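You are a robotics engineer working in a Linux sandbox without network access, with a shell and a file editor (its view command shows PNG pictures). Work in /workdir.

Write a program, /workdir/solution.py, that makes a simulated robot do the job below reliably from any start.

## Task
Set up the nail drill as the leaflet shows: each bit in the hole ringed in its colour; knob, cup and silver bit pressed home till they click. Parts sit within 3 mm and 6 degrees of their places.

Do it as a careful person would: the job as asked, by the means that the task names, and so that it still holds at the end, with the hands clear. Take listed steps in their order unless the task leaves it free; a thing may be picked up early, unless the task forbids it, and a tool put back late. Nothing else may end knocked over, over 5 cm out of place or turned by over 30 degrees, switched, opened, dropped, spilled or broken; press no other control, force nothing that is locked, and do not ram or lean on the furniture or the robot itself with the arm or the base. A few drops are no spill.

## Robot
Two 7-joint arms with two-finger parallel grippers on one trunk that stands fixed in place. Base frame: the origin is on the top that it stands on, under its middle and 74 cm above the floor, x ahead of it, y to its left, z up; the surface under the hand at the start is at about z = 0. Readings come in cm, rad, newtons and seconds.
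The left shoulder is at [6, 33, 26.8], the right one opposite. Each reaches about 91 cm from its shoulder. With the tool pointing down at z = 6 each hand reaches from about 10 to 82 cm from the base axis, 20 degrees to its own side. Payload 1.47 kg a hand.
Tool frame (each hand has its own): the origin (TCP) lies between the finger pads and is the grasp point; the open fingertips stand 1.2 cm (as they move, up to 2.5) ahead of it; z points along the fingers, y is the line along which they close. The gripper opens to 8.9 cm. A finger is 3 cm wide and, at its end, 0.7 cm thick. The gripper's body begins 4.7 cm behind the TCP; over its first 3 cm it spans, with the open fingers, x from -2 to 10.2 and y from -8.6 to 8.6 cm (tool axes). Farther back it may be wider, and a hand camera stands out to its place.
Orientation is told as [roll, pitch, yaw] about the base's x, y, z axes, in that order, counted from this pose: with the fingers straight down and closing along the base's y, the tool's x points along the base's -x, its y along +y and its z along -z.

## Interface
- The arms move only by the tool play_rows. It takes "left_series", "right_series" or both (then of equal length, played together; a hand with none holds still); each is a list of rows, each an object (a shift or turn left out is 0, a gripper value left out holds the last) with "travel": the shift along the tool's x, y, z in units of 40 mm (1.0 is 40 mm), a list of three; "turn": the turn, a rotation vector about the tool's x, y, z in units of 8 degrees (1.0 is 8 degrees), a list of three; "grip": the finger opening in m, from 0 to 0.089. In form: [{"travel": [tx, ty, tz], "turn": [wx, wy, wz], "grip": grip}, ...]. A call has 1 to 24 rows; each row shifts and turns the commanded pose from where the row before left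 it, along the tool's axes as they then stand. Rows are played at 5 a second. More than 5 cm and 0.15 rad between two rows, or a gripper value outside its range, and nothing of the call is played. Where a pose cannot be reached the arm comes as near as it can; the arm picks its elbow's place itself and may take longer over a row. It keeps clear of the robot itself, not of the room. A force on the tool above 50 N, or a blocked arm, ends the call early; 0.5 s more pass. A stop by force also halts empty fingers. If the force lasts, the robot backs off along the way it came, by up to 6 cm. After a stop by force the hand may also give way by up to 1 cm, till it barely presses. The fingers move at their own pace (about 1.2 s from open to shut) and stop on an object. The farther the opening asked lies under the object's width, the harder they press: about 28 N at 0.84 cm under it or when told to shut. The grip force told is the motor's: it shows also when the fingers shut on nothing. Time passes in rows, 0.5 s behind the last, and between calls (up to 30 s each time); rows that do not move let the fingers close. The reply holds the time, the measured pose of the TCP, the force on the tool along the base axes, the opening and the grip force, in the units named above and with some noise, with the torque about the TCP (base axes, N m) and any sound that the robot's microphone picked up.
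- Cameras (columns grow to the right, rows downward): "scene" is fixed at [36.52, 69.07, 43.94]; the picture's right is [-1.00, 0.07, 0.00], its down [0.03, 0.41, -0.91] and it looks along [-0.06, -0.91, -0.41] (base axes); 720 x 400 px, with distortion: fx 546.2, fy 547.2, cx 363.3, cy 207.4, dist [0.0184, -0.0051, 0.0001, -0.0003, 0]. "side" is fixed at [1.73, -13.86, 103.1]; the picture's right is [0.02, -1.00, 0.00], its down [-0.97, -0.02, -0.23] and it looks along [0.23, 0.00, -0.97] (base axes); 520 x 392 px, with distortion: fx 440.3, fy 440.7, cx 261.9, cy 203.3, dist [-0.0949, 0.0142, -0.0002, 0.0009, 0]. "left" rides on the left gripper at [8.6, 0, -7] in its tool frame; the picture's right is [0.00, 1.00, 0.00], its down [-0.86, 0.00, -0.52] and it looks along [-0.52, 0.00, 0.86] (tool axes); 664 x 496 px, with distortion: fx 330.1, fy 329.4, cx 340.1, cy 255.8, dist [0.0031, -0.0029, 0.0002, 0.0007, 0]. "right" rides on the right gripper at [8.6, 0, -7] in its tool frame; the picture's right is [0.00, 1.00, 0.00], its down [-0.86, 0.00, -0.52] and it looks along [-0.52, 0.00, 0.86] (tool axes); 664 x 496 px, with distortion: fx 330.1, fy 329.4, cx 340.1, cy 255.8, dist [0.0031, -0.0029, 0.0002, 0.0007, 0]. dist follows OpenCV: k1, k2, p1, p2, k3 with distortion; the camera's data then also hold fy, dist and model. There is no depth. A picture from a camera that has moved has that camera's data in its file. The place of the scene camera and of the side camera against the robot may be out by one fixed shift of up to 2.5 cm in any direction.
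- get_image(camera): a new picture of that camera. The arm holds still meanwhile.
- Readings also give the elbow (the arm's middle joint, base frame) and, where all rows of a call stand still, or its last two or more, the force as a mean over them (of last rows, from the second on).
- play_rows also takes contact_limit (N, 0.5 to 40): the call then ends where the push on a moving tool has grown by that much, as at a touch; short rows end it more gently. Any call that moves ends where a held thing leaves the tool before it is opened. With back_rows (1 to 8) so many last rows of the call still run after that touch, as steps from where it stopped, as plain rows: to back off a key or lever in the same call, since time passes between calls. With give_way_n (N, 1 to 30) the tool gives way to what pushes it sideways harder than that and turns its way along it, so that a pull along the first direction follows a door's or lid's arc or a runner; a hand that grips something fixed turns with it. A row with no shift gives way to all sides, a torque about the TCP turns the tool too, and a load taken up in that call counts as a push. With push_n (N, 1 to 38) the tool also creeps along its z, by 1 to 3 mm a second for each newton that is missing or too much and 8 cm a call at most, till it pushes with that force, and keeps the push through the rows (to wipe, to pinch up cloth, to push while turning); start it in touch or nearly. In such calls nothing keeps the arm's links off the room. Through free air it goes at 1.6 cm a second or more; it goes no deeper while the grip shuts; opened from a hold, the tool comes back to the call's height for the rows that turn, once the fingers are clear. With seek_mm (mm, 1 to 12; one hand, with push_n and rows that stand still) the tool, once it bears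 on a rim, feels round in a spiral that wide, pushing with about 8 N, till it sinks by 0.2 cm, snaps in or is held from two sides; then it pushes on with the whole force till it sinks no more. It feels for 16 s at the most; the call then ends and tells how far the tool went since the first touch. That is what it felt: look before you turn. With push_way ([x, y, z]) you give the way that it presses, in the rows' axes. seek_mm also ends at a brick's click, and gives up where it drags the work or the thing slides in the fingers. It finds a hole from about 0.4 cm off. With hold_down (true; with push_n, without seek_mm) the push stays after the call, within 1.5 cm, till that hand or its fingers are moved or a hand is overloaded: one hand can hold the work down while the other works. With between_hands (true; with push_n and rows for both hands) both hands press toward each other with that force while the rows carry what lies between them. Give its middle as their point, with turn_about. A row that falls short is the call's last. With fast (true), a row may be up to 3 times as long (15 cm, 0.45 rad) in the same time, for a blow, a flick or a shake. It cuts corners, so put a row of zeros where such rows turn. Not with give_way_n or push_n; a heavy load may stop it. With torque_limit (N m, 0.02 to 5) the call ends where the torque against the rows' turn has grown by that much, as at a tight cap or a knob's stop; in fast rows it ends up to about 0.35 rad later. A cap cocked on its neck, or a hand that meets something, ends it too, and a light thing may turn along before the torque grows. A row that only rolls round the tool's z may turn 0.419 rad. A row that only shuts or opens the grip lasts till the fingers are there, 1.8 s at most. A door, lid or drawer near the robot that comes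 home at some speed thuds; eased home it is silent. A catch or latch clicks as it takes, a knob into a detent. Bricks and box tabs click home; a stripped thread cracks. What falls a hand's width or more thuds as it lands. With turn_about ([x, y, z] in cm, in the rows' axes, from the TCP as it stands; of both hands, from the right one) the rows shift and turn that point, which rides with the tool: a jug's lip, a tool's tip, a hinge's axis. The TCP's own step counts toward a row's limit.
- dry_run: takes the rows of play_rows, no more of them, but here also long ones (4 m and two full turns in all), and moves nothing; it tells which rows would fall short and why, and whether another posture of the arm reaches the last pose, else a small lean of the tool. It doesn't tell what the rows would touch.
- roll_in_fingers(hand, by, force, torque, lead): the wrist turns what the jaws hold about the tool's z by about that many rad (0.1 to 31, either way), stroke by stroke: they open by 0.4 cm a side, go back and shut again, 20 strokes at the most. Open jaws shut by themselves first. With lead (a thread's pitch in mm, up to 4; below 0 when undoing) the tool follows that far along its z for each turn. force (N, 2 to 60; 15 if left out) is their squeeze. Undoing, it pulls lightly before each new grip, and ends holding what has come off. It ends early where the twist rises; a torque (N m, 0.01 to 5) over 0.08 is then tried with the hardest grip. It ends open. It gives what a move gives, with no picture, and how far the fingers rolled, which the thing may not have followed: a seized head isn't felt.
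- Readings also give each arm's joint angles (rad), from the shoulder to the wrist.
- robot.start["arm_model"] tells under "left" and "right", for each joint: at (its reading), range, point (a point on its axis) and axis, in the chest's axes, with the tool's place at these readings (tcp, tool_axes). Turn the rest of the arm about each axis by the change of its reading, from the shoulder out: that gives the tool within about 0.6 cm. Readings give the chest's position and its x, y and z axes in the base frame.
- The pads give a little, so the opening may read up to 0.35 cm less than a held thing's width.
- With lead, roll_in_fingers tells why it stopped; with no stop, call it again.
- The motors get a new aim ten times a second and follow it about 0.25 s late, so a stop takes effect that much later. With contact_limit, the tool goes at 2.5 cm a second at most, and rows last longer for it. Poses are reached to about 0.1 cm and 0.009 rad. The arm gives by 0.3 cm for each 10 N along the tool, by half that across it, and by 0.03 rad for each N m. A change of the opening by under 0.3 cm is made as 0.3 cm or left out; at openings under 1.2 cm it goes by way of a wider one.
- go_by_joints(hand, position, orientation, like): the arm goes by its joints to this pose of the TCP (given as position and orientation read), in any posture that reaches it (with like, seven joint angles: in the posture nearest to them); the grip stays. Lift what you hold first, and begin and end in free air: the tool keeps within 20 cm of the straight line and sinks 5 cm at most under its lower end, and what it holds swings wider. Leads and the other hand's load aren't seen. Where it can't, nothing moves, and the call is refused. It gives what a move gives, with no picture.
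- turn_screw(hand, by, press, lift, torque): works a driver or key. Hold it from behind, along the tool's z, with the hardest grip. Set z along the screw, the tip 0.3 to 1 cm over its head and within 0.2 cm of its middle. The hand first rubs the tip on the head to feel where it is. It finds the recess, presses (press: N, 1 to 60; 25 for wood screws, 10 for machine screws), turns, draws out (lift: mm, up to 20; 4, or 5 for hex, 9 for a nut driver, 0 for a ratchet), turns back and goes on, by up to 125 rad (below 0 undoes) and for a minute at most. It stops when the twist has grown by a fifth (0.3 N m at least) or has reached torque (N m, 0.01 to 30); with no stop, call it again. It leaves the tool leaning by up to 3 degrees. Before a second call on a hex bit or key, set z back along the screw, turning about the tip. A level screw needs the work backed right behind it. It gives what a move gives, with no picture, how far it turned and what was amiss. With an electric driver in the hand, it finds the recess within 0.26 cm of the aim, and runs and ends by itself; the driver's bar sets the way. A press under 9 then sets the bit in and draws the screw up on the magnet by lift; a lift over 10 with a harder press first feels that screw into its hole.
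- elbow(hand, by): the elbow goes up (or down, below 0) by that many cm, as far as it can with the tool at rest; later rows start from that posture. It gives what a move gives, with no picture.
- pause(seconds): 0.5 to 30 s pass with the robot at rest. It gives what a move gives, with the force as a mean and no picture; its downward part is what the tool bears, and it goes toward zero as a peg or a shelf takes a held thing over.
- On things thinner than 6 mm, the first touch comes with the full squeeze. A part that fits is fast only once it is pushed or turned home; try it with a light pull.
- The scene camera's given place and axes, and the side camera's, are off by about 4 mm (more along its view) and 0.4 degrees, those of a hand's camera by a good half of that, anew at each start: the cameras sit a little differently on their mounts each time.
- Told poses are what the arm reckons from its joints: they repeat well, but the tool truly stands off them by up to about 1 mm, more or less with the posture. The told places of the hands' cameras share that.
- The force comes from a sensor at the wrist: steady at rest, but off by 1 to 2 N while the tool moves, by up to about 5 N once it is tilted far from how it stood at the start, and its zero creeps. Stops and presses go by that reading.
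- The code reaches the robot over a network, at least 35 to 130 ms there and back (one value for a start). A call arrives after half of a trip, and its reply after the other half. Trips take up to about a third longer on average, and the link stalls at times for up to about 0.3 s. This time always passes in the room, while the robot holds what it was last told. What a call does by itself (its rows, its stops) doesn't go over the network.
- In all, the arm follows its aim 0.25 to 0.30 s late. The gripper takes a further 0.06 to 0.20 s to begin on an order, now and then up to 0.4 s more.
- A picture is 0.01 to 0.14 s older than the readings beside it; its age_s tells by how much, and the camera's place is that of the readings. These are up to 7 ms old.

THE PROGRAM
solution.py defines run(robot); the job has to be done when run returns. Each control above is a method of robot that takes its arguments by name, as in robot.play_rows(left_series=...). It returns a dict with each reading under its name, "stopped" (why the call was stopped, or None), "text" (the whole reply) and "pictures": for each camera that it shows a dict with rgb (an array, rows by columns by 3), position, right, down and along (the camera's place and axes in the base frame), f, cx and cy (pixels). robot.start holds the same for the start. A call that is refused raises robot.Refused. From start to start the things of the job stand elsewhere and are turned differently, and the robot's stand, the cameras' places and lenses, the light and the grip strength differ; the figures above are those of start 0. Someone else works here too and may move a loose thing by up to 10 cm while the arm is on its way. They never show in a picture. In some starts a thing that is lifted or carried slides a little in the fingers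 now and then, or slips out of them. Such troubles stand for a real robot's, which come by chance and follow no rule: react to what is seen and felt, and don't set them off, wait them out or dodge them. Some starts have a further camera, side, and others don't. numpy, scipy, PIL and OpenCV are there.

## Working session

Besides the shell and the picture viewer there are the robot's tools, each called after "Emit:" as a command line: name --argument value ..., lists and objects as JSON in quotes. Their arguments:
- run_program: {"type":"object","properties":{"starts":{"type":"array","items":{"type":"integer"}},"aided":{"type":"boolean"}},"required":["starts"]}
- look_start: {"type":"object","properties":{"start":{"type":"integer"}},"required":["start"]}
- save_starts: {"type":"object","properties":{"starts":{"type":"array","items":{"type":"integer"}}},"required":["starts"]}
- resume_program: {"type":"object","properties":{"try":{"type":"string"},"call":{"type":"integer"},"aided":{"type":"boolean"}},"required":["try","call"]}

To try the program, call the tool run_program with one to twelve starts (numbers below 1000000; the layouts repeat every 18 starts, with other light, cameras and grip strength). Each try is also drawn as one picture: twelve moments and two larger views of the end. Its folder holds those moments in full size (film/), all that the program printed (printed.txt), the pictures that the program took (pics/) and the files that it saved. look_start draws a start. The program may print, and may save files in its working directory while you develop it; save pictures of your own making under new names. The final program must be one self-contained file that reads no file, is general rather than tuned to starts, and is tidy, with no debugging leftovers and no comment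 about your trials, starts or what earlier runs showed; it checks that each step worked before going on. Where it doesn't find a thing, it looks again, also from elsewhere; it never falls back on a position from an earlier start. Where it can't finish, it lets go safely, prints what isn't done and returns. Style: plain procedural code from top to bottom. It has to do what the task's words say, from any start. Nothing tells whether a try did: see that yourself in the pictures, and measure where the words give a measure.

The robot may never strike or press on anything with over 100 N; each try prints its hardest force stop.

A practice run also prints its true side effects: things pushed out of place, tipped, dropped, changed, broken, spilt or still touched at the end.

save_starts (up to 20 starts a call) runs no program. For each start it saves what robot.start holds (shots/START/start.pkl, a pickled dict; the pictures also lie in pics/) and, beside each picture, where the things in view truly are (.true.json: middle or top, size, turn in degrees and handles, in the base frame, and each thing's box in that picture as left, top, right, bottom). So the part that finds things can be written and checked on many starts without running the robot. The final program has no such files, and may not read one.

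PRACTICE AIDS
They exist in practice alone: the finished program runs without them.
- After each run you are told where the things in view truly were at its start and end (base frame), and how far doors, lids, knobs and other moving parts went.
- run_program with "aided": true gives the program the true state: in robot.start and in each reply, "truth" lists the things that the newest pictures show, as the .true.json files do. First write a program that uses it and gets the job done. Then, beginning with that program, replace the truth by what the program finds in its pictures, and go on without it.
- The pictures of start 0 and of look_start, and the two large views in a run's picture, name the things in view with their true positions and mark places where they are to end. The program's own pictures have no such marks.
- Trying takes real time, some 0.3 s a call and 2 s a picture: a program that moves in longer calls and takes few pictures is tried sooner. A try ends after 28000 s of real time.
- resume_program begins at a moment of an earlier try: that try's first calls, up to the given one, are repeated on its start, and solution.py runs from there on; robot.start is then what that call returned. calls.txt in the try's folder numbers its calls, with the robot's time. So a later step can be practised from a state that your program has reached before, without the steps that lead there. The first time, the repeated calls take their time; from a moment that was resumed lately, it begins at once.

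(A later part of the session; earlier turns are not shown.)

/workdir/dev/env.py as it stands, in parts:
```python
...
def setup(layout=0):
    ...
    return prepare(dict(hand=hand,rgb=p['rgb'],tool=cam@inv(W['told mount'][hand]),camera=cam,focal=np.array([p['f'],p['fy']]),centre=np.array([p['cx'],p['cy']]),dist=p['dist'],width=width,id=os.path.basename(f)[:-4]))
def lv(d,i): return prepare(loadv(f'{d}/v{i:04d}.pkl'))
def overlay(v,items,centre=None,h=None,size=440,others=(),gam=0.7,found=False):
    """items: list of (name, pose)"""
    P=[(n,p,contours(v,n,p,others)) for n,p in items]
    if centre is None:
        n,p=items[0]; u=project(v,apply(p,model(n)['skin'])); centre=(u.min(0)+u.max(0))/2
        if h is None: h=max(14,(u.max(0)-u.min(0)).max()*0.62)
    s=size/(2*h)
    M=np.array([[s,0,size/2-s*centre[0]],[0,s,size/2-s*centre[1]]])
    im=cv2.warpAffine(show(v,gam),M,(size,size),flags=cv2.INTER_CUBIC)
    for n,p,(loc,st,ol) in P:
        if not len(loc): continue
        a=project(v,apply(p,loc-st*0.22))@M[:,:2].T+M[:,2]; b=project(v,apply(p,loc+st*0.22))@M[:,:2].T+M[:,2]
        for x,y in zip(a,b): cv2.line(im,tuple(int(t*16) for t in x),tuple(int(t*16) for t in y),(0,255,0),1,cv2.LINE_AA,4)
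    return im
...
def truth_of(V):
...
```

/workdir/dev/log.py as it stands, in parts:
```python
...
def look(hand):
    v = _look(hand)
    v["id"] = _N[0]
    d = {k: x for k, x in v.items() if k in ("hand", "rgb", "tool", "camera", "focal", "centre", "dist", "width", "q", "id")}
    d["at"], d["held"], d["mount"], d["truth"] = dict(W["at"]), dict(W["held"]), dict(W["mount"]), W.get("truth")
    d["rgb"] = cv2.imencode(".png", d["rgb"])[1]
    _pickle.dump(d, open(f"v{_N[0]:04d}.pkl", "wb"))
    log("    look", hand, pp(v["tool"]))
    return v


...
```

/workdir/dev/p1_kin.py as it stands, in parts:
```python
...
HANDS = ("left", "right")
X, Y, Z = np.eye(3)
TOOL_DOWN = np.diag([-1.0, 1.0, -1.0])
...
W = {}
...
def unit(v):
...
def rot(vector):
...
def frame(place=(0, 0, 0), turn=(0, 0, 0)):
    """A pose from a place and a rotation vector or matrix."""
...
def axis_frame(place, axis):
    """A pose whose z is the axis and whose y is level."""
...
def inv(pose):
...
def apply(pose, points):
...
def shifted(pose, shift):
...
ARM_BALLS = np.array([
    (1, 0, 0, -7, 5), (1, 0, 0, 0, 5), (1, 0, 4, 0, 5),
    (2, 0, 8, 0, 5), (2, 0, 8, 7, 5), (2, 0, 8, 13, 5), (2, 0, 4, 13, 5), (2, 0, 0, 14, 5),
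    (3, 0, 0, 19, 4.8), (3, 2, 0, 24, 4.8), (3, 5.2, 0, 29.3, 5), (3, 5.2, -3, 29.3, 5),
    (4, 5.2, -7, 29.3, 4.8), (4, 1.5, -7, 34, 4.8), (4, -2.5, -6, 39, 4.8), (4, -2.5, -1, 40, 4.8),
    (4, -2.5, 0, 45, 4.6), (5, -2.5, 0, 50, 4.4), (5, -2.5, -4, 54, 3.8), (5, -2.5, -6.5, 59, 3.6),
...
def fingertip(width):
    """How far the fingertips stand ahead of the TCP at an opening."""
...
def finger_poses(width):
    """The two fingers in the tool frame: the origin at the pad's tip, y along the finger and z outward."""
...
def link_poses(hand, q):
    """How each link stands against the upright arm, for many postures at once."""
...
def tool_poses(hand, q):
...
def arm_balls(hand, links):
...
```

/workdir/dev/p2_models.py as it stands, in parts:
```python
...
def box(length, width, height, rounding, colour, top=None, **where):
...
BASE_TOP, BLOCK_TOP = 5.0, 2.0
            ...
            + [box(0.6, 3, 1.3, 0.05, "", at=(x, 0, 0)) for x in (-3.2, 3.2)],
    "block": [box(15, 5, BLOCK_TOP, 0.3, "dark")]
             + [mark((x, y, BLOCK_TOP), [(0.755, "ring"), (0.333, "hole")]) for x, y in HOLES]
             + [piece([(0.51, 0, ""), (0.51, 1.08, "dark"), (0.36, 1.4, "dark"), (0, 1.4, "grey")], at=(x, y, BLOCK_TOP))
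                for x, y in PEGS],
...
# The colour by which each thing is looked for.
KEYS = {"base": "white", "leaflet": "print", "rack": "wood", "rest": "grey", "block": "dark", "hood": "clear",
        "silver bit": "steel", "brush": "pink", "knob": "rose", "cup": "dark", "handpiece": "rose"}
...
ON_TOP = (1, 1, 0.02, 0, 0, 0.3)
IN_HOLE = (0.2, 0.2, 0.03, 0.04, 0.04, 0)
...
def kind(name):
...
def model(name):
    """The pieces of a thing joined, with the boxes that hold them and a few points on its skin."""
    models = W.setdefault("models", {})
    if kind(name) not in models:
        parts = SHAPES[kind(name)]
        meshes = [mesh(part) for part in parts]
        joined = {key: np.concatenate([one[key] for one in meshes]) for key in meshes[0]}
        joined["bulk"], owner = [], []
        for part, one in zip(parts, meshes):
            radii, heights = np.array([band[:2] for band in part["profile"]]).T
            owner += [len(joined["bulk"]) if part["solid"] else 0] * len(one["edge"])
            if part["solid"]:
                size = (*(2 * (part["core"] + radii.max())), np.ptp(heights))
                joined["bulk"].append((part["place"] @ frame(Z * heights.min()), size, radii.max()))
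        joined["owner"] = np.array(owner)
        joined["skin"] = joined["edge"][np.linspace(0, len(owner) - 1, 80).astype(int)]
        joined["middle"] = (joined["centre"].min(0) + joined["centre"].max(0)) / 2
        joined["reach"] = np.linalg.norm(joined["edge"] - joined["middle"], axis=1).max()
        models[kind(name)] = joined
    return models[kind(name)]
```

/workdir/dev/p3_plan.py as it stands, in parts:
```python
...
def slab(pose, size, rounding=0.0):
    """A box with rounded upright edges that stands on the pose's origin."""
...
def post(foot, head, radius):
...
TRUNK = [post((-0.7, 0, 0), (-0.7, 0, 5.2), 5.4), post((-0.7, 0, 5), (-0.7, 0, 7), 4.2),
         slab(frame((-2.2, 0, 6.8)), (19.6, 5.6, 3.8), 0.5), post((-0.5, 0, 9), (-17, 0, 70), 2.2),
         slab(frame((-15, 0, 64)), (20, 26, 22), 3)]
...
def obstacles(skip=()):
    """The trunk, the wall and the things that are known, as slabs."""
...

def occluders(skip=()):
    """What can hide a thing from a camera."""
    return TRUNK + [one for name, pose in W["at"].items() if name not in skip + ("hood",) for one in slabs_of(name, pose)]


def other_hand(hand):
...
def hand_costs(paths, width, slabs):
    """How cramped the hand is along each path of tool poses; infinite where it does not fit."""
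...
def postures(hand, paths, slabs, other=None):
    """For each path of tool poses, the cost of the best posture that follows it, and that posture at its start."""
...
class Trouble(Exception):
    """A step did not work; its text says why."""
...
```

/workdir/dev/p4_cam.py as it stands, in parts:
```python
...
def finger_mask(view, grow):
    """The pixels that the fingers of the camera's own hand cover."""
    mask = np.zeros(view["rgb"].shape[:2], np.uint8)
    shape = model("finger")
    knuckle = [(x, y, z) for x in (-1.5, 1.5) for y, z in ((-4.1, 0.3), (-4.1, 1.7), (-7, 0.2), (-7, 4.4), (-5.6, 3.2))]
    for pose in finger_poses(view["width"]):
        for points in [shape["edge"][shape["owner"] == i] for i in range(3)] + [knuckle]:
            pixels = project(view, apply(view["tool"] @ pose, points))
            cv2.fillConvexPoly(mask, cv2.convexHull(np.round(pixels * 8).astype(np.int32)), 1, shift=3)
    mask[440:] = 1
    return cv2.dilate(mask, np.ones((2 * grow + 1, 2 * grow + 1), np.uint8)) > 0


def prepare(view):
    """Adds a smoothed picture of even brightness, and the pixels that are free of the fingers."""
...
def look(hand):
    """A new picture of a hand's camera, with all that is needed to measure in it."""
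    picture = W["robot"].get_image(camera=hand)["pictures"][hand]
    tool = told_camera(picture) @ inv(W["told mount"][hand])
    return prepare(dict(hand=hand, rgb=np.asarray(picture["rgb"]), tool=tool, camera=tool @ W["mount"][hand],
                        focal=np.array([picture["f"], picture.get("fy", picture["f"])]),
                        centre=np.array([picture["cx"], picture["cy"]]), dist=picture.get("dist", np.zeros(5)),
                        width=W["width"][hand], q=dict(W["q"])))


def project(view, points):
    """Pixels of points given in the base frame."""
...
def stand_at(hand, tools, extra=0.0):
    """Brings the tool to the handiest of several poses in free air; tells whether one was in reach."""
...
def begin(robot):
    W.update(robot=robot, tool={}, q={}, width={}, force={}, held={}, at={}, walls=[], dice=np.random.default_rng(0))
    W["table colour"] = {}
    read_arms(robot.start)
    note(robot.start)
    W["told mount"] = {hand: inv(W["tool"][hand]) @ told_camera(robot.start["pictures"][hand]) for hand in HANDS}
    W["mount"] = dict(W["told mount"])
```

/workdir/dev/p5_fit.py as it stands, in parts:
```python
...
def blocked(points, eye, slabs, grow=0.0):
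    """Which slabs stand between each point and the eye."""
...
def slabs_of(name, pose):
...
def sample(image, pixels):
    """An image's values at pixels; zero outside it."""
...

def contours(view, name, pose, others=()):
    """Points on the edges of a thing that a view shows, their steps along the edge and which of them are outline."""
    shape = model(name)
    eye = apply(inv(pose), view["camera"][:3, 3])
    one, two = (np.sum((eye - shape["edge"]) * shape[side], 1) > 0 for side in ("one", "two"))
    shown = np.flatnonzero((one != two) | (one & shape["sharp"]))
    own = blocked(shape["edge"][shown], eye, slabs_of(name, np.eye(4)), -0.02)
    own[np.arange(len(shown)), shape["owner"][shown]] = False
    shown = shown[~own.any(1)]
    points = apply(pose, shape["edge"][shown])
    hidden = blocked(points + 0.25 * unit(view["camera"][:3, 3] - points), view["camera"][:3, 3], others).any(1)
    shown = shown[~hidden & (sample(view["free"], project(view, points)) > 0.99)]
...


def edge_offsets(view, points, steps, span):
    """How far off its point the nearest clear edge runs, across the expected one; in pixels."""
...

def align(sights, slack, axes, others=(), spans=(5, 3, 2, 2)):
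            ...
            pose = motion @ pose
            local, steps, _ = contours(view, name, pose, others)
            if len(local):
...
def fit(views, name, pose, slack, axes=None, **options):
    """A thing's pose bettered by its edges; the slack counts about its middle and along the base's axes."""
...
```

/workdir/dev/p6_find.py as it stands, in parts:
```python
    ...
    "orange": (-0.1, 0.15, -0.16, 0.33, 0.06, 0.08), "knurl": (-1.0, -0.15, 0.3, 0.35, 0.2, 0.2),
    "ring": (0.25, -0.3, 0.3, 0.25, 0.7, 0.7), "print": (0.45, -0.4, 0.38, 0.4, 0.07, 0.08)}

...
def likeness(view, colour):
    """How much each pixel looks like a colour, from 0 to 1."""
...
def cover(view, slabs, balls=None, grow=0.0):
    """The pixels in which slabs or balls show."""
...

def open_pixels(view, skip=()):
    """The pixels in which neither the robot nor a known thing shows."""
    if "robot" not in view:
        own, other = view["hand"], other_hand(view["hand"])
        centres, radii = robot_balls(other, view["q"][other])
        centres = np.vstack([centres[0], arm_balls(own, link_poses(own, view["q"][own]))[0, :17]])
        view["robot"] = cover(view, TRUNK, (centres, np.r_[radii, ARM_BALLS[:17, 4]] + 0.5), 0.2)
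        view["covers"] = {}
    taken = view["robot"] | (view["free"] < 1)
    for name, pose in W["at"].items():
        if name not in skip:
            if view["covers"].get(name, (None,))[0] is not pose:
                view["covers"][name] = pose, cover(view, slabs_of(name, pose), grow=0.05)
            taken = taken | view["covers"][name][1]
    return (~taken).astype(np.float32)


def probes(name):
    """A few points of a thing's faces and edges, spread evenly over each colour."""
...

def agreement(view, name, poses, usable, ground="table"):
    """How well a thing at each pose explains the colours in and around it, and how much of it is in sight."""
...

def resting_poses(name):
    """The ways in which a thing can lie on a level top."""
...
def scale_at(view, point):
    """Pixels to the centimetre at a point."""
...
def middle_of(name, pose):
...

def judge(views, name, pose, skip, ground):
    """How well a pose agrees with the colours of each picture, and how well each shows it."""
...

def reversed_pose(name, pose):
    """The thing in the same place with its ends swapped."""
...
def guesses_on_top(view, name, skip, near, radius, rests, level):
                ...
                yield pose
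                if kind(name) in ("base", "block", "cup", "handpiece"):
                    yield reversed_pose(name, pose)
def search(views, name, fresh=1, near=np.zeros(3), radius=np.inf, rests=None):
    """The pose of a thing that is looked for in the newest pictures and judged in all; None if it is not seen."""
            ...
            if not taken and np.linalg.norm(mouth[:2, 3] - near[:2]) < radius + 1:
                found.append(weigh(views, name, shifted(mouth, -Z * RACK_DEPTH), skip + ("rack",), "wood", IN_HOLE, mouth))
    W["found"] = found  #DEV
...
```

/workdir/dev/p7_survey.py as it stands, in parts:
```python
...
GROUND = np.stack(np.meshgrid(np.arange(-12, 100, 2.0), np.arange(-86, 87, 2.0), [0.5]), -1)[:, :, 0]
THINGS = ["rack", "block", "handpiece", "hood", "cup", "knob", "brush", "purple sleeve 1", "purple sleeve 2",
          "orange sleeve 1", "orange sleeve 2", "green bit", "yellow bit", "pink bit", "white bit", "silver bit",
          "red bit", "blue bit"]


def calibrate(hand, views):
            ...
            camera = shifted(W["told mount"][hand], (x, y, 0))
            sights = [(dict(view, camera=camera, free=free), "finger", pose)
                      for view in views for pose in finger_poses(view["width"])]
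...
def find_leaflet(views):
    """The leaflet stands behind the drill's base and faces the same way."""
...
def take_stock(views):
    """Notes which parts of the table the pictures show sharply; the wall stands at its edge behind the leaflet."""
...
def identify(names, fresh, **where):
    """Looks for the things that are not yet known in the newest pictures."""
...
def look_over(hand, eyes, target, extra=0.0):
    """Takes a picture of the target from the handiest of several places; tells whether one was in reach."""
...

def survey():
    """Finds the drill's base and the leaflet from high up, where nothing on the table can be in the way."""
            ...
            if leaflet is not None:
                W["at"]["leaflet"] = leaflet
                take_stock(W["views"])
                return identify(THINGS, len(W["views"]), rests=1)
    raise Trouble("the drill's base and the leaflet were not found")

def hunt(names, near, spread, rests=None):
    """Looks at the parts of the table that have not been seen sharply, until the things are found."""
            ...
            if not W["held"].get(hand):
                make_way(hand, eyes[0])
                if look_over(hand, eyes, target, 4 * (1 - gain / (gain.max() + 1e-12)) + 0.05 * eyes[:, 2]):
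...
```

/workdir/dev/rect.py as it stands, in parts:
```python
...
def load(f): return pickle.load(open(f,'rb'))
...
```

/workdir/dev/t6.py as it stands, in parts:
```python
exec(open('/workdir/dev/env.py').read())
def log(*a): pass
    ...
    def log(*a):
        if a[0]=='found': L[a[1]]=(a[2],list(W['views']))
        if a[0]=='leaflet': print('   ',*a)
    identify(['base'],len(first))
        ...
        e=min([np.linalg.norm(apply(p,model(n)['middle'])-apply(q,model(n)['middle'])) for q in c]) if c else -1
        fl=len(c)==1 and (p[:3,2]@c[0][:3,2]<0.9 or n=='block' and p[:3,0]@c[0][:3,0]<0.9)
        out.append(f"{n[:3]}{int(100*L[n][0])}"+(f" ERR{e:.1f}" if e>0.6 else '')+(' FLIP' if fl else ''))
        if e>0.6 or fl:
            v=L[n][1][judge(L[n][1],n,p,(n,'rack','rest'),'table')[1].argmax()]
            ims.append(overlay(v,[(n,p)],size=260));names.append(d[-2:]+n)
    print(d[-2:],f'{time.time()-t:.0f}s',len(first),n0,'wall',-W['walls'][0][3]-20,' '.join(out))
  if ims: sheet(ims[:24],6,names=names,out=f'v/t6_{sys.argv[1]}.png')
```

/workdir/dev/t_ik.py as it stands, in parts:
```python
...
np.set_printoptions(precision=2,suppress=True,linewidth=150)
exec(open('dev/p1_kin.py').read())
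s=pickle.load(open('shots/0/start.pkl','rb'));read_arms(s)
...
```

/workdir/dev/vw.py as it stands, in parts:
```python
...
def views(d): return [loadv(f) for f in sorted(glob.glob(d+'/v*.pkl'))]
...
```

```bash
cd /workdir && python - <<'E'
s=open('dev/p6_find.py').read()
a=s.index('def open_pixels(');b=s.index('def probes(name):')
s=s[:a]+'''def open_pixels(view, skip=()):
    """The pixels in which neither the robot nor a known thing shows."""
    if "covers" not in view:
        balls = [arm_balls(hand, link_poses(hand, view["q"][hand]))[0] for hand in (view["hand"], other_hand(view["hand"]))]
        arms = cover(view, TRUNK, (np.vstack([balls[0][:17], balls[1]]), np.r_[ARM_BALLS[:17, 4], ARM_BALLS[:, 4]] + 0.5), 0.2)
        view["no arm"] = view["free"] * ~arms
        view["covers"] = {None: (None, cover(view, view["other hand"], grow=0.4))}
    taken = view["covers"][None][1]
    for name, pose in W["at"].items():
        if name not in skip:
            if view["covers"].get(name, (None,))[0] is not pose:
                view["covers"][name] = pose, cover(view, slabs_of(name, pose), grow=0.05)
            taken = taken | view["covers"][name][1]
    return view["no arm"] * ~taken


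'''+s[b:]
a=s.index('def agreement(');b=s.index('def resting_poses(name):')
s=s[:a]+'''def agreement(view, name, poses, usable, others=None):
    """How well a thing at each pose explains the colours in and around it, and how much of it is in sight.

    For a single pose, others tells the slabs that may hide it; else all that is not usable counts as hidden.
    """
    shape, (faces, edges) = model(name), probes(name)
    eye = apply(inv(poses), view["camera"][None, :3, 3])
    facing = np.clip(np.sum(unit(eye - shape["centre"][faces]) * shape["normal"][faces], 2), 0, 0.8) ** 1.5
    pixels = project(view, apply(poses, shape["centre"][faces]))
    if others is None:
        weight = facing * sample(usable, pixels)
    else:
        facing *= ~self_hidden(name, shape["centre"][faces], shape["face owner"][faces], eye[0, 0])
        weight = facing * sample(view["no arm"], pixels) * ~hidden(view, apply(poses[0], shape["centre"][faces]), others)
    inside = np.zeros(facing.shape)
    for colour in set(shape["colour"][faces]):
        these = shape["colour"][faces] == colour
        inside[:, these] = sample(likeness(view, colour), pixels[:, these])
    sight = unit(eye - shape["edge"][edges])
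    one, two = (np.sum(sight * shape[side][edges], 2, keepdims=True) for side in ("one", "two"))
    outward = shape["one"][edges] * np.abs(two) + shape["two"][edges] * np.abs(one) + 1e-6
    outward = unit(outward - sight * np.sum(outward * sight, 2, keepdims=True))
    gap = 0.04 * shape["reach"] ** 0.5 + 2.5 * np.linalg.norm(eye, axis=2, keepdims=True) / view["focal"][0]
    pixels = project(view, apply(poses, shape["edge"][edges] + gap * outward))
    rim = ((one * two)[..., 0] < 0.02) * sample(usable, pixels)
    outside = 0.6 * (1 - sample(likeness(view, KEYS[kind(name)]), pixels)) + 0.4 * sample(likeness(view, "table"), pixels)
    inside = np.sum(weight * inside, 1) / (weight.sum(1) + 0.03 * facing.sum(1) + 1e-9)
    outside = (np.sum(rim * outside, 1) + 1.7) / (rim.sum(1) + 2)
    return inside * outside ** 1.5, weight.sum(1) / (facing.sum(1) + 1e-9)


'''+s[b:]
a=s.index('def judge(');b=s.index('def reversed_pose(')
s=s[:a]+'''def judge(views, name, pose, skip):
    """How well a pose agrees with the colours of each picture, and how well each shows it."""
    scores, weights, middle = np.zeros(len(views)), np.zeros(len(views)), middle_of(name, pose)
    for i, view in enumerate(views):
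        scale = scale_at(view, middle)
        if np.all(np.abs(project(view, middle) - view["centre"]) < view["centre"] + 0.5 * scale * model(name)["reach"]):
            score, seen = agreement(view, name, pose[None], open_pixels(view, skip), occluders(skip))
            scores[i], weights[i] = score[0], seen[0] ** 2 * (scale / 8) ** 3
    return scores, weights


def weigh(views, name, pose, skip, slack=ON_TOP, axes=None):
    """A pose bettered by its edges, and a score for how well it explains the pictures."""
    weights = judge(views, name, pose, skip)[1]
    best = [views[i] for i in np.argsort(-weights)[:3] if weights[i] > 0.2 * weights.max()]
    pose, borne, _ = fit(best, name, pose, slack, axes, others=occluders(skip), spans=(6, 4, 3, 2))
    scores, weights = judge(views, name, pose, skip)
    return scores @ weights / (weights.sum() + 0.1) * (0.2 + 0.8 * borne), pose


'''+s[b:]
s=s.replace('skip + ("rack",), "wood", IN_HOLE, mouth)','skip, IN_HOLE, mouth)')
s=s.replace('''    "ring": (0.25''','''    "slate": (-0.3, -0.46, 0.51, 0.33, 0.08, 0.07), "ring": (0.25''')
open('dev/p6_find.py','w').write(s)

s=open('dev/p5_fit.py').read()
a=s.index('def contours(');b=s.index('def edge_offsets(')
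s=s[:a]+'''def self_hidden(name, points, owners, eye):
    """Which points on the pieces of a thing its other pieces hide; all in the thing's own frame."""
    own = blocked(points, eye, model(name)["slabs"], -0.02)
    own[np.arange(len(points)), owners] = False
    return own.any(1)


def hidden(view, points, others):
    eye = view["camera"][:3, 3]
    return blocked(points + 0.1 * unit(eye - points), eye, list(others) + view["other hand"], 0.03).any(1)


def contours(view, name, pose, others=()):
    """Points on the edges of a thing that a view shows, and their steps along the edge."""
    shape = model(name)
    eye = apply(inv(pose), view["camera"][:3, 3])
    one, two = (np.sum((eye - shape["edge"]) * shape[side], 1) > 0 for side in ("one", "two"))
    shown = np.flatnonzero((one != two) | (one & shape["sharp"]))
    shown = shown[~self_hidden(name, shape["edge"][shown], shape["edge owner"][shown], eye)]
    points = apply(pose, shape["edge"][shown])
    shown = shown[~hidden(view, points, others) & (sample(view["free"], project(view, points)) > 0.99)]
    return shape["edge"][shown], shape["along"][shown]


'''+s[b:]
s=s.replace('local, steps, _ = contours','local, steps = contours')
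open('dev/p5_fit.py','w').write(s)

s=open('dev/p2_models.py').read()
a=s.index('        joined["bulk"], owner = [], []');b=s.index('        joined["middle"] =')
s=s[:a]+'''        joined["bulk"], owners = [], []
        for part in parts:
            radii, heights = np.array([band[:2] for band in part["profile"]]).T
            owners.append(len(joined["bulk"]) if part["solid"] else 0)
            if part["solid"]:
                size = (*(2 * (part["core"] + radii.max())), np.ptp(heights))
                joined["bulk"].append((part["place"] @ frame(Z * heights.min()), size, radii.max()))
        joined["slabs"] = [slab(*bulk) for bulk in joined["bulk"]]
        joined["edge owner"] = np.repeat(owners, [len(one["edge"]) for one in meshes])
        joined["face owner"] = np.repeat(owners, [len(one["centre"]) for one in meshes])
        joined["skin"] = joined["edge"][np.linspace(0, len(joined["edge"]) - 1, 80).astype(int)]
'''+s[b:]
s=s.replace('[box(15, 5, BLOCK_TOP, 0.3, "dark")]','[box(15, 5, BLOCK_TOP, 0.3, "slate")]').replace('(0.51, 1.08, "dark"), (0.36, 1.4, "dark")','(0.51, 1.08, "slate"), (0.36, 1.4, "slate")').replace('"block": "dark"','"block": "slate"')
open('dev/p2_models.py','w').write(s)

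s=open('dev/p4_cam.py').read()
s=s.replace('shape["owner"] == i','shape["edge owner"] == i')
s=s.replace('''    return prepare(dict(hand=hand, rgb=np.asarray(picture["rgb"]), tool=tool, camera=tool @ W["mount"][hand],
                        focal=np.array([picture["f"], picture.get("fy", picture["f"])]),
                        centre=np.array([picture["cx"], picture["cy"]]), dist=picture.get("dist", np.zeros(5)),
                        width=W["width"][hand], q=dict(W["q"])))
''','''    other = other_hand(hand)
    return prepare({"hand": hand, "rgb": np.asarray(picture["rgb"]), "tool": tool, "camera": tool @ W["mount"][hand],
                    "focal": np.array([picture["f"], picture.get("fy", picture["f"])]),
                    "centre": np.array([picture["cx"], picture["cy"]]), "dist": picture.get("dist", np.zeros(5)),
                    "width": W["width"][hand], "q": dict(W["q"]),
                    "other hand": hand_slabs(W["tool"][other], W["width"][other])})
''')
s=s.replace('''    W["table colour"] = {}
''','''    W.update({"table colour": {}, "in": {}, "views": [], "park": {}})
    W.update(unseen=np.ones(GROUND.shape[:2]), table=np.zeros(GROUND.shape[:2], bool))
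''')
open('dev/p4_cam.py','w').write(s)

s=open('dev/p3_plan.py').read()
s=s.replace('''def occluders(skip=()):''','''def hand_slabs(tool, width):
    """A hand with its fingers and its camera, as slabs."""
    slabs = [slab(tool @ frame((0, 0, -21)), (7, 12, 16.4), 3), slab(tool @ frame((-4.4, 0, -14)), (3.8, 6, 7), 1),
             slab(tool @ frame((9, 0, -10.8)), (5, 4, 5.8), 1), slab(tool @ frame((5, 0, -11.7)), (5, 2.2, 3.2), 1)]
    for finger in finger_poses(width):
        joints = apply(tool @ finger, [(0, -4.2, 0.9), (0, -6, 2.8), (0, -7.6, 5 - 0.08 * width - 0.013 * width ** 2)])
        slabs += slabs_of("finger", tool @ finger) + [post(joints[0], joints[1], 1.4), post(joints[1], joints[2], 1.5)]
    return slabs


def occluders(skip=()):''')
open('dev/p3_plan.py','w').write(s)

s=open('dev/p1_kin.py').read()
s=s.replace('X, Y, Z = np.eye(3)','SIDE = {"left": 1, "right": -1}\nX, Y, Z = np.eye(3)')
open('dev/p1_kin.py','w').write(s)

s=open('dev/env.py').read()
s=s.replace('(loc,st,ol) in P','(loc,st) in P')
s=s.replace("def lv(d,i)","_prep=prepare\ndef prepare(v):\n    if 'other hand' not in v:\n        o=other_hand(v['hand']);v['other hand']=hand_slabs(tool_poses(o,v['q'][o])[0],8.9) if 'q' in v else []\n    return _prep(v)\ndef log(*a): pass\ndef lv(d,i)")
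open('dev/env.py','w').write(s)
s=open('dev/log.py').read()
s=s.replace('"width", "q", "id")','"width", "q", "id", "other hand")')
open('dev/log.py','w').write(s)
s=open('dev/p7_survey.py').read()
s=s.replace('dict(view, camera=camera, free=free), "finger"','{**view, "camera": camera, "free": free, "other hand": []}, "finger"')
open('dev/p7_survey.py','w').write(s)
s=open('dev/t6.py').read()
s=s.replace(",(n,'rack','rest'),'table')",",(n,'rest'))").replace("fl=len(c)==1 and (","fl=n!='cup' and len(c)==1 and (").replace("if a[0]=='leaflet': print('   ',*a)","if a[0]=='leaflet': L['l']=a[1:3]").replace("'wall',-W['walls'][0][3]-20","L['l']")
open('dev/t6.py','w').write(s)
E
export OMP_NUM_THREADS=1 OPENBLAS_NUM_THREADS=1; (python dev/t6.py 0 7 > /tmp/a.txt 2>&1 &  python dev/t6.py 7 14 > /tmp/b.txt 2>&1; wait); cat /tmp/a.txt /tmp/b.txt | sed 's/np.float64//g'
```

```text
t0 38s 4 21 ((0.57), (0.44)) bas69 rac57 blo45 han51 hoo81 cup61 kno53 bru52 pur74 pur57 ora49 ora47 gre56 yel52 pin46 whi44 sil42 red64 blu50
12 32s 4 21 ((0.68), (0.75)) bas74 rac61 blo59 han55 hoo66 cup67 kno79 bru55 pur74 pur63 ora56 ora35 gre57 yel60 pin57 whi48 sil43 red54 blu44
19 34s 4 18 ((0.57), (0.54)) bas71 rac61 blo56 han45 hoo74 cup66 kno63 bru52 pur78 pur70 ora61 ora66 gre56 yel55 pin57 whi60 ERR48.4 FLIP sil52 ERR6.6 red60 blu59
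20 45s 4 12 ((0.62), (0.58)) bas77 rac40 ERR2.2 blo52 han52 hoo77 cup67 kno79 brush MISSING pur75 pur68 ora56 ora42 green bit MISSING yel34 ERR0.7 pin38 ERR4.1 FLIP whi38 ERR26.2 FLIP sil43 ERR6.9 red55 blu56
21 32s 4 14 ((0.6), (0.74)) bas74 rac47 blo53 han51 hoo63 cup57 kno47 bru50 pur74 pur63 ora60 ora59 gre48 yel52 pin34 ERR29.5 FLIP whi35 ERR63.4 FLIP sil53 red65 blu72
22 53s 4 15 ((0.62), (0.44)) bas62 rac62 blo46 han34 ERR2.5 hoo71 cup73 kno71 brush MISSING pur63 pur60 ora60 ora41 green bit MISSING yellow bit MISSING pink bit MISSING whi54 ERR57.6 FLIP sil46 red57 blu47
23 36s 4 19 ((0.65), (0.46)) bas79 rac51 blo48 han50 hoo70 cup68 kno63 bru52 pur70 pur67 ora51 ora51 gre59 yel63 pin57 whi42 sil40 red65 blu49 FLIP
24 39s 4 19 ((0.63), (0.74)) bas76 rac70 blo46 han35 ERR1.7 hoo71 cup63 kno60 bru60 pur75 pur72 ora51 ora44 gre59 yel55 pin60 whi45 sil44 red55 blu67
25 34s 4 21 ((0.64), (0.63)) bas66 rac62 blo52 han59 hoo62 cup57 kno78 bru50 pur56 pur61 ora52 ora40 gre55 yel52 pin48 whi51 ERR38.2 FLIP sil51 red64 blu51
26 34s 4 21 ((0.65), (0.73)) bas71 rac62 blo51 han53 hoo74 cup73 kno73 bru57 pur72 pur71 ora56 ora52 gre56 yel47 pin56 whi44 sil44 ERR60.1 FLIP red57 blu55
27 39s 4 21 ((0.64), (0.64)) bas74 rac65 blo53 han50 hoo76 cup54 kno46 bru51 pur69 pur66 ora57 ora55 gre60 yel62 pin56 whi46 sil52 red59 blu61
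28 31s 4 21 ((0.63), (0.62)) bas81 rac61 blo44 han46 hoo77 cup68 kno56 bru49 pur68 pur45 ora61 ora51 gre57 yel56 pin55 whi72 ERR23.0 FLIP sil50 red55 blu63
29 32s 4 21 ((0.67), (0.63)) bas75 rac60 blo50 han56 hoo64 cup66 kno77 bru51 pur68 pur68 ora60 ora57 gre56 yel53 pin57 whi42 sil45 red62 blu55
31 45s 4 21 ((0.61), (0.77)) bas77 rac60 blo57 han56 hoo79 cup60 kno79 bru59 pur81 pur77 ora57 ora41 gre59 yel56 pin56 whi50 ERR39.7 FLIP sil53 red40 ERR1.6 FLIP blu56
```

```bash
cd /workdir && python - <<'E'
s=open('dev/p6_find.py').read()
s=s.replace('''    if others is None:
        weight = facing * sample(usable, pixels)
    else:
        facing *= ~self_hidden(name, shape["centre"][faces], shape["face owner"][faces], eye[0, 0])
''','''    if len(poses) == 1:
        facing *= ~self_hidden(name, shape["centre"][faces], shape["face owner"][faces], eye[0, 0])
    if others is None:
        weight = facing * sample(usable, pixels)
    else:
''')
s=s.replace('''    For a single pose, others tells the slabs that may hide it; else all that is not usable counts as hidden.''','''    A thing that stands among others is hidden by their slabs; else all that is not usable counts as hidden.''')
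s=s.replace('''            score, seen = agreement(view, name, pose[None], open_pixels(view, skip), occluders(skip))
''','''            score, seen = agreement(view, name, pose[None], open_pixels(view, skip), others)
''')
s=s.replace('''middle_of(name, pose)
    for i, view in enumerate(views):''','''middle_of(name, pose)
    others = occluders(skip) if middle[2] > 2.2 and name not in ("base", "hood") or middle[2] > BASE_TOP else None
    for i, view in enumerate(views):''')
open('dev/p6_find.py','w').write(s)
E
export OMP_NUM_THREADS=1 OPENBLAS_NUM_THREADS=1; (python dev/t6.py 0 7 > /tmp/a.txt 2>&1 &  python dev/t6.py 7 14 > /tmp/b.txt 2>&1; wait); cat /tmp/a.txt /tmp/b.txt | sed 's/np.float64//g' | grep -oP '^\S+|\S+ (ERR\S+( FLIP)?|FLIP)|(\S+ ){1,2}MISSING' | tr '\n' ';'
```

```text
t0;12;19;20;rac39 ERR2.2;kno79 brush MISSING;green bit MISSING;yel34 ERR0.7;pin38 ERR4.1 FLIP;whi38 ERR26.2 FLIP;sil43 ERR6.9;21;pin34 ERR29.5 FLIP;silver bit MISSING;blue bit MISSING;22;han34 ERR2.5;kno71 brush MISSING;green bit MISSING;yellow bit MISSING;pin33 ERR47.5 FLIP;whi47 ERR57.6 FLIP;23;blu49 FLIP;24;han35 ERR1.7;25;26;27;28;29;31;red40 ERR1.6 FLIP;
```

```bash
cd /workdir && python - <<'E'
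s=open('dev/p7_survey.py').read()
s=s.replace('''THINGS = ["rack", "block", "handpiece", "hood", "cup", "knob", "brush", "purple sleeve 1", "purple sleeve 2",
          "orange sleeve 1", "orange sleeve 2", "green bit", "yellow bit", "pink bit", "white bit", "silver bit",
          "red bit", "blue bit"]
''','''LOOSE = ["rack", "block", "handpiece", "hood", "cup", "knob", "purple sleeve 1", "purple sleeve 2",
         "orange sleeve 1", "orange sleeve 2"]
''')
s=s.replace('''                W["at"]["leaflet"] = leaflet
                take_stock(W["views"])
                return identify(THINGS, len(W["views"]), rests=1)
''','''                W["at"]["leaflet"] = leaflet
                return take_stock(W["views"])
''')
s=s.replace('def survey():','def find_station():')
s=s.replace('make_way(hand, eyes[0])','park(other_hand(hand))')
s+='''

def park(hand):
    """Takes an idle hand up and out to its own side."""
    if hand in W["park"]:
        return travel(hand, W["park"][hand])
    spots = np.multiply([(22, 50, 38), (28, 42, 40), (30, 35, 42), (32, 28, 44)], (1, SIDE[hand], 1))
    tools = np.array([frame(spot, rot(Z * yaw) @ TOOL_DOWN) for spot in spots for yaw in np.arange(8) * np.pi / 4])
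    if not stand_at(hand, tools, np.repeat(np.arange(len(spots)), 8)):
        raise Trouble(f"the {hand} arm cannot get out of the way")
    W["park"][hand] = W["q"][hand]


def look_closely(target, sides, distance):
    """A picture of a place from one of the given sides, by whichever hand gets there."""
    eyes = [target + distance * unit(side + Z * rise) for rise in (1.3, 2.5) for side in sides]
    for hand in sorted(HANDS, key=lambda hand: -SIDE[hand] * target[1]):
        if not W["held"].get(hand):
            park(other_hand(hand))
            extra = [9 * blocked([target], eye, occluders(), -1).any() + 0.1 * eye[2] for eye in eyes]
            if look_over(hand, eyes, target, np.array(extra)):
                return True
    return False


def survey():
    """Finds every part."""
    find_station()
    for hand in HANDS:
        park(hand)
    identify(LOOSE, len(W["views"]), rests=1)
    hunt(["rack"], W["at"]["base"][:3, 3], 40)
    rack = W["at"].pop("rack")
    W["at"]["rack"] = rack
    if look_closely(apply(rack, Z * 3), [rack[:3, 1], -rack[:3, 1]], 25):
        pose = search(W["views"], "rack", near=rack[:3, 3], radius=5)
        W["at"]["rack"] = rack if pose is None else pose
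        take_stock(W["views"][-1:])
    identify(LOOSE, 1, rests=1)
    identify(RACKED, len(W["views"]), rests=1)
    hunt(LOOSE + RACKED, W["at"]["base"][:3, 3], 40, rests=1)
'''
s=s.replace('''    rack = W["at"].pop("rack")
    W["at"]["rack"] = rack
''','''    rack = W["at"]["rack"]
''')
open('dev/p7_survey.py','w').write(s)
s=open('dev/p6_find.py').read()
s=s.replace('def judge(views, name, pose, skip):','def judge(views, name, pose, skip, among=False):')
s=s.replace('''    others = occluders(skip) if middle[2] > 2.2 and name not in ("base", "hood") or middle[2] > BASE_TOP else None
''','''    others = occluders(skip) if among else None
''')
s=s.replace('def weigh(views, name, pose, skip, slack=ON_TOP, axes=None):','def weigh(views, name, pose, skip, among=False, slack=ON_TOP, axes=None):')
s=s.replace('weights = judge(views, name, pose, skip)[1]','weights = judge(views, name, pose, skip, among)[1]').replace('scores, weights = judge(views, name, pose, skip)','scores, weights = judge(views, name, pose, skip, among)')
s=s.replace('skip, IN_HOLE, mouth)','skip, True, IN_HOLE, mouth)')
open('dev/p6_find.py','w').write(s)
E
cat > dev/p8_work.py <<'E'


# ---------------------------------------------------------------- choosing a grip

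# Where each part is held: the height on it, how far the fingertips reach past that, and its width there.
GRIPS = {"block": (1.7, 0.55, 5.0), "hood": (4.4, 1.2, 5.7), "knob": (1.05, 0.55, 2.76), "cup": (3.3, 1.0, 3.6),
         "handpiece": (6.3, 0.8, 2.4), "brush": (4.1, 0.8, 1.2), "purple sleeve": (1.45, 0.5, 1.3),
         "orange sleeve": (1.45, 0.5, 1.3), "green bit": (3.3, 0.6, 1.0), "yellow bit": (3.6, 0.75, 1.0),
         "pink bit": (3.05, 0.6, 0.9), "white bit": (3.25, 0.65, 0.8), "silver bit": (3.45, 0.7, 0.7),
         "red bit": (3.2, 0.6, 1.2), "blue bit": (3.15, 0.65, 1.1)}
PAD, GAPE, LET_GO = 3.1, 1.6, 0.7


def seat(holder, spot, mouth, depth, hole=True, click=False):
    """Where a part belongs: in a hole of its holder or over a peg, whose mouth is at the given height."""
    return dict(holder=holder, foot=frame((*spot, mouth - depth)), depth=depth, hole=hole, click=click)


def home(place):
    return W["at"][place["holder"]] @ place["foot"]


def spins(name, count=16):
    """The turns about its own axis that leave a part the same."""
    count = {"block": 1, "hood": 2}.get(name, count)
    return np.array([frame(turn=Z * 2 * np.pi * i / count) for i in range(count)])


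def spun_like(name, pose, like):
    """The same placing of a part, turned about its axis to be as near as can be to another."""
    turn = inv(pose) @ like
    angle = np.arctan2(turn[1, 0] - turn[0, 1], turn[0, 0] + turn[1, 1])
    step = {"block": 2 * np.pi, "hood": np.pi}.get(name, 1e-6)
    return pose @ frame(turn=Z * step * np.round(angle / step))


def is_lying(pose):
    return pose[2, 2] < 0.7


def ways_to_hold(name, pose):
    """Tool poses in a part's own frame, what each costs, and the poses of the part that they may be applied to."""
    height, deep, width = GRIPS[kind(name)]
    holds, costs = [], []

    def add(tilt, along, deep, flip, cost):
        slant = frame(Z * height, Y * (np.pi - tilt))
        holds.append(slant @ frame((-along, 0, deep - fingertip(width)), Z * flip))
        costs.append(cost)

    if not is_lying(pose):
        for tilt in np.radians([0, -15, 15, -30, 30, -45]):
            for flip in (0, np.pi) if name == "block" else (0,):
                add(tilt, 0, deep, flip, 4 * abs(tilt))
        return np.array(holds), np.array(costs), pose @ spins(name)
    pose = axis_frame(pose[:3, 3], pose[:3, 2])
    above = apply(pose, Z * height)[2] - 0.5 * (pose[2, 3] > 1.5 and name == "handpiece") - 0.05
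    deep = min(deep, 0.65 * above)
    for lean in np.radians([8, 16, 24, 32, 40, 48, 56]):
        inset = (above + 0.33 * (np.sin(lean) + np.cos(lean) - 1) - deep * np.cos(lean)) / np.sin(lean)
        for flip in (0, np.pi) if inset > 0.4 else ():
            add(np.arccos(pose[2, 2]) - lean, min(inset, 2.2) - PAD / 2, deep, flip, 0.5 * (flip == 0))
    return np.array(holds), np.array(costs), pose[None]


def best_paths(hand, paths, width, slabs, extra):
    """The cost, the path and the first posture of the best path in each row."""
    cost = hand_costs(paths.reshape(-1, *paths.shape[2:]), width, slabs).reshape(paths.shape[:2]) + extra
    q, fits = np.zeros((*cost.shape, 7)), np.isfinite(cost)
    if fits.any():
        strain, q[fits] = postures(hand, paths[fits], slabs, W["park"][other_hand(hand)])
        cost[fits] += strain
    rows, best = np.arange(len(cost)), cost.argmin(1)
    return cost[rows, best], paths[rows, best], q[rows, best]


def pick_paths(name, poses, holds):
    """For each hold and each pose of a part: the tool above it, and at it."""
    tools = poses[None] @ holds[:, None]
    rise = Z * 4.5 if is_lying(poses[0]) else poses[0, :3, 2] * 4.5
    return np.stack([shifted(tools, rise), tools], 2)


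def short_by(name, holds, place):
    """How far short of its seat a part has to be let go, for the fingers to stay clear."""
    corners = [(x, 0, fingertip(GRIPS[kind(name)][2]) - 0.33) for x in (0.33 - PAD / 2, PAD / 2 - 0.33)]
    lowest = apply(holds, corners)[..., 2].min(1) - 0.33
    return np.maximum(0, place["depth"] * place["hole"] + 0.25 - lowest)


def plan_placing(hand, name, holds, place):
    """For each hold, the best way down to the seat: cost, tool poses and first posture."""
    short = short_by(name, holds, place)
    heights = np.c_[0 * short + place["depth"] + (5.5 if name == "hood" else 4.5), short]
    paths = shifted(np.repeat((home(place) @ spins(name)[None] @ holds[:, None])[:, :, None], 2, 2),
                    heights[:, None, :, None] * home(place)[:3, 2])
    extra = np.where(short > place["depth"] - 0.45, np.inf, 2 * short)
    return best_paths(hand, paths, GRIPS[kind(name)][2] + LET_GO, obstacles((name,)), extra[:, None])


def plan_fetch(name, place):
    """The hand and the hold with which a part can both be taken and be brought to its seat."""
    holds, costs, poses = ways_to_hold(name, W["at"][name])
    plans = []
    for hand in HANDS:
        cost, paths, q = best_paths(hand, pick_paths(name, poses, holds), GRIPS[kind(name)][2] + GAPE,
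                                    obstacles((name,)), costs[:, None])
        fits = np.isfinite(cost)
        if place and fits.any():
            cost[fits] += plan_placing(hand, name, holds[fits], place)[0]
        best = cost.argmin()
        plans.append(dict(cost=cost[best], hand=hand, hold=holds[best], path=paths[best], q=q[best]))
    return min(plans, key=lambda plan: plan["cost"])
E
cat > dev/t14.py <<'E'
exec(open('/workdir/dev/env.py').read())
SEATS=lambda:[('block',seat('base',RECESS,5,0.8))]+[(n+' bit',seat('block',HOLES[i],2,1.5)) for n,i in(('red',5),('blue',3),('green',0),('yellow',1),('pink',2),('white',4))]+[(n,seat('block',PEGS[i],3.4,1.4,False)) for n,i in(('orange sleeve 1',0),('purple sleeve 1',2),('orange sleeve 2',1),('purple sleeve 2',3))]+[('hood',seat('block',(0,0),2,1.2,False)),('knob',seat('base',SHAFT,6,0.9,False)),('brush',seat('base',BRUSH_HOLE,5,2)),('cup',seat('base',WELL,5,1)),('handpiece',seat('cup',(0,0),4.4,4)),('silver bit',seat('handpiece',(0,0),12,1.5))]
for d in sorted(glob.glob('runs/00[78]*'))[int(sys.argv[1]):int(sys.argv[2])]:
    setup(int(d.split('start')[1]))
    V=[prepare(v) for v in views(d) if v['width']>8];T=truth_of(V)
    f=f'dev/cache_{d[-2:]}.pkl'
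    if not os.path.exists(f):
        W['views']=V;identify(['base'],3);W['at']['leaflet']=find_leaflet(V);take_stock(V);identify(['rack','cup','handpiece'],len(V),rests=1)
        pickle.dump((W['at'],W['walls']),open(f,'wb'))
    W['at'],W['walls']=pickle.load(open(f,'rb'))
    for n,p in T.items():
        if n not in('leaflet','cup','rest'): W['at'][n]=p
    if 'silver bit' not in T: W['at']['silver bit']=shifted(T['green bit'],T['green bit'][:3,3]-T['white bit'][:3,3])
    W['at']['rest']=frame(apply(T['handpiece'],Z*4.6)*(1,1,0),Z*np.arctan2(T['handpiece'][1,2],T['handpiece'][0,2]))
    def travel(h,q): W['q'][h]=q
    for h in HANDS: park(h)
    out=[];t=time.time()
    for n,s in SEATS():
        p=plan_fetch(n,s)
        tilt=np.degrees(np.arccos(-p['hold'][2,2]))
        out.append(f"{n[:4]}:{p['hand'][0]}{p['cost']:.1f}"+(f"/{tilt:.0f}{'u' if p['hold'][2,0]>0 else 'd'}" if tilt>1 else '')+('' if np.isfinite(p['cost']) else f"(pick {plan_fetch(n,None)['cost']:.1f})"))
        W['at'][n]=home(s)
    print(d[-2:],f'{time.time()-t:.0f}s',' '.join(out))
E
export OMP_NUM_THREADS=1 OPENBLAS_NUM_THREADS=1; (python dev/t14.py 0 7 > /tmp/a.txt 2>&1 &  python dev/t14.py 7 14 > /tmp/b.txt 2>&1; wait); cat /tmp/a.txt /tmp/b.txt
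```

```text
Traceback (most recent call last):
  File "/workdir/dev/t14.py", line 8, in <module>
    W['views']=V;identify(['base'],3);W['at']['leaflet']=find_leaflet(V);take_stock(V);identify(['rack','cup','handpiece'],len(V),rests=1)
                                                         ~~~~~~~~~~~~^^^
  File "/workdir/dev/p7_survey.py", line 34, in find_leaflet
    dice, base = W["dice"], W["at"]["base"]
                            ~~~~~~~^^^^^^^^
KeyError: 'base'
Traceback (most recent call last):
  File "/workdir/dev/t14.py", line 8, in <module>
    W['views']=V;identify(['base'],3);W['at']['leaflet']=find_leaflet(V);take_stock(V);identify(['rack','cup','handpiece'],len(V),rests=1)
                                                         ~~~~~~~~~~~~^^^
  File "/workdir/dev/p7_survey.py", line 34, in find_leaflet
    dice, base = W["dice"], W["at"]["base"]
                            ~~~~~~~^^^^^^^^
KeyError: 'base'
```

```bash
cd /workdir && sed -i "s/W\['views'\]=V;identify(\['base'\],3);/W['views']=V[:4];identify(['base'],4);W['views']=V;/" dev/t14.py
export OMP_NUM_THREADS=1 OPENBLAS_NUM_THREADS=1; (python dev/t14.py 0 7 > /tmp/a.txt 2>&1 &  python dev/t14.py 7 14 > /tmp/b.txt 2>&1; wait); cat /tmp/a.txt /tmp/b.txt
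```

```text
Traceback (most recent call last):
  File "/workdir/dev/t14.py", line 8, in <module>
    W['views']=V[:4];identify(['base'],4);W['views']=V;W['at']['leaflet']=find_leaflet(V);take_stock(V);identify(['rack','cup','handpiece'],len(V),rests=1)
                                                                                          ~~~~~~~~~~^^^
  File "/workdir/dev/p7_survey.py", line 51, in take_stock
    shown = sample(open_pixels(view), pixels) > 0.99
                   ~~~~~~~~~~~^^^^^^
  File "/workdir/dev/p6_find.py", line 77, in open_pixels
    taken = taken | view["covers"][name][1]
                    ~~~~~~~~~~~~~~^^^^^^
KeyError: 'leaflet'
24 11s bloc:l3.5 red :r3.3/82u blue:l7.1/75u gree:l0.3 yell:l0.3 pink:r1.0 whit:r0.3 oran:r0.3 purp:r2.9 oran:r4.0/15d purp:l2.0 hood:r0.2 knob:l1.0 brus:r0.3 cup:r3.8/66d hand:r1.5/82u silv:r0.2
25 12s bloc:r2.4/15u red :r3.5/42d blue:l4.0/74u gree:l0.3 yell:r0.3 pink:r1.1 whit:l0.3 oran:r0.3 purp:l1.7 oran:l0.5 purp:l1.9 hood:l0.3 knob:l0.3 brus:r0.5 cup:r0.7/82u hand:r0.9/82u silv:r0.3
26 8s bloc:r3.0 red :r6.2/66d blue:l5.0/75u gree:l0.3 yell:r0.3 pink:r1.0 whit:l0.3 oran:r0.3 purp:r5.3/30d oran:r1.2 purp:r2.0/15d hood:r0.3 knob:l0.8 brus:l0.3 cup:linf/82d(pick inf) hand:r0.8/82u silv:r0.2
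27 6s bloc:r0.7 red :l3.7/34d blue:linf/74d(pick inf) gree:l0.3 yell:l0.3 pink:r1.0 whit:r0.3 oran:r0.2 purp:r4.8/30d oran:r0.3 purp:r2.7/15d hood:r0.3 knob:r3.3/15d brus:r0.3 cup:r1.4/74u hand:r0.9/82u silv:r0.2
28 6s bloc:l4.1/15u red :l5.9/82u blue:linf/74d(pick inf) gree:r0.3 yell:l1.0 pink:r1.1 whit:r0.3 oran:r1.1 purp:r1.9 oran:r0.2 purp:r1.9 hood:l0.3 knob:l0.6 brus:r0.3 cup:r2.0/82u hand:r0.8/82u silv:r0.3
29 11s bloc:l0.3 red :l4.5/50d blue:l5.1/67u gree:r0.3 yell:l0.6 pink:l1.0 whit:l0.3 oran:r0.2 purp:r1.6 oran:l0.7 purp:r1.7 hood:l0.3 knob:r0.6 brus:l0.3 cup:r4.0/66d hand:r0.8/82u silv:r0.3
31 11s bloc:r3.1/15d red :l3.2/34d blue:l4.1/34d gree:r0.3 yell:r0.3 pink:r1.1 whit:r0.3 oran:r2.4/15d purp:r1.6 oran:r0.3 purp:r1.9/15d hood:l0.3 knob:r1.4 brus:l0.3 cup:r3.6/82u hand:r1.8/66u silv:r0.2
```

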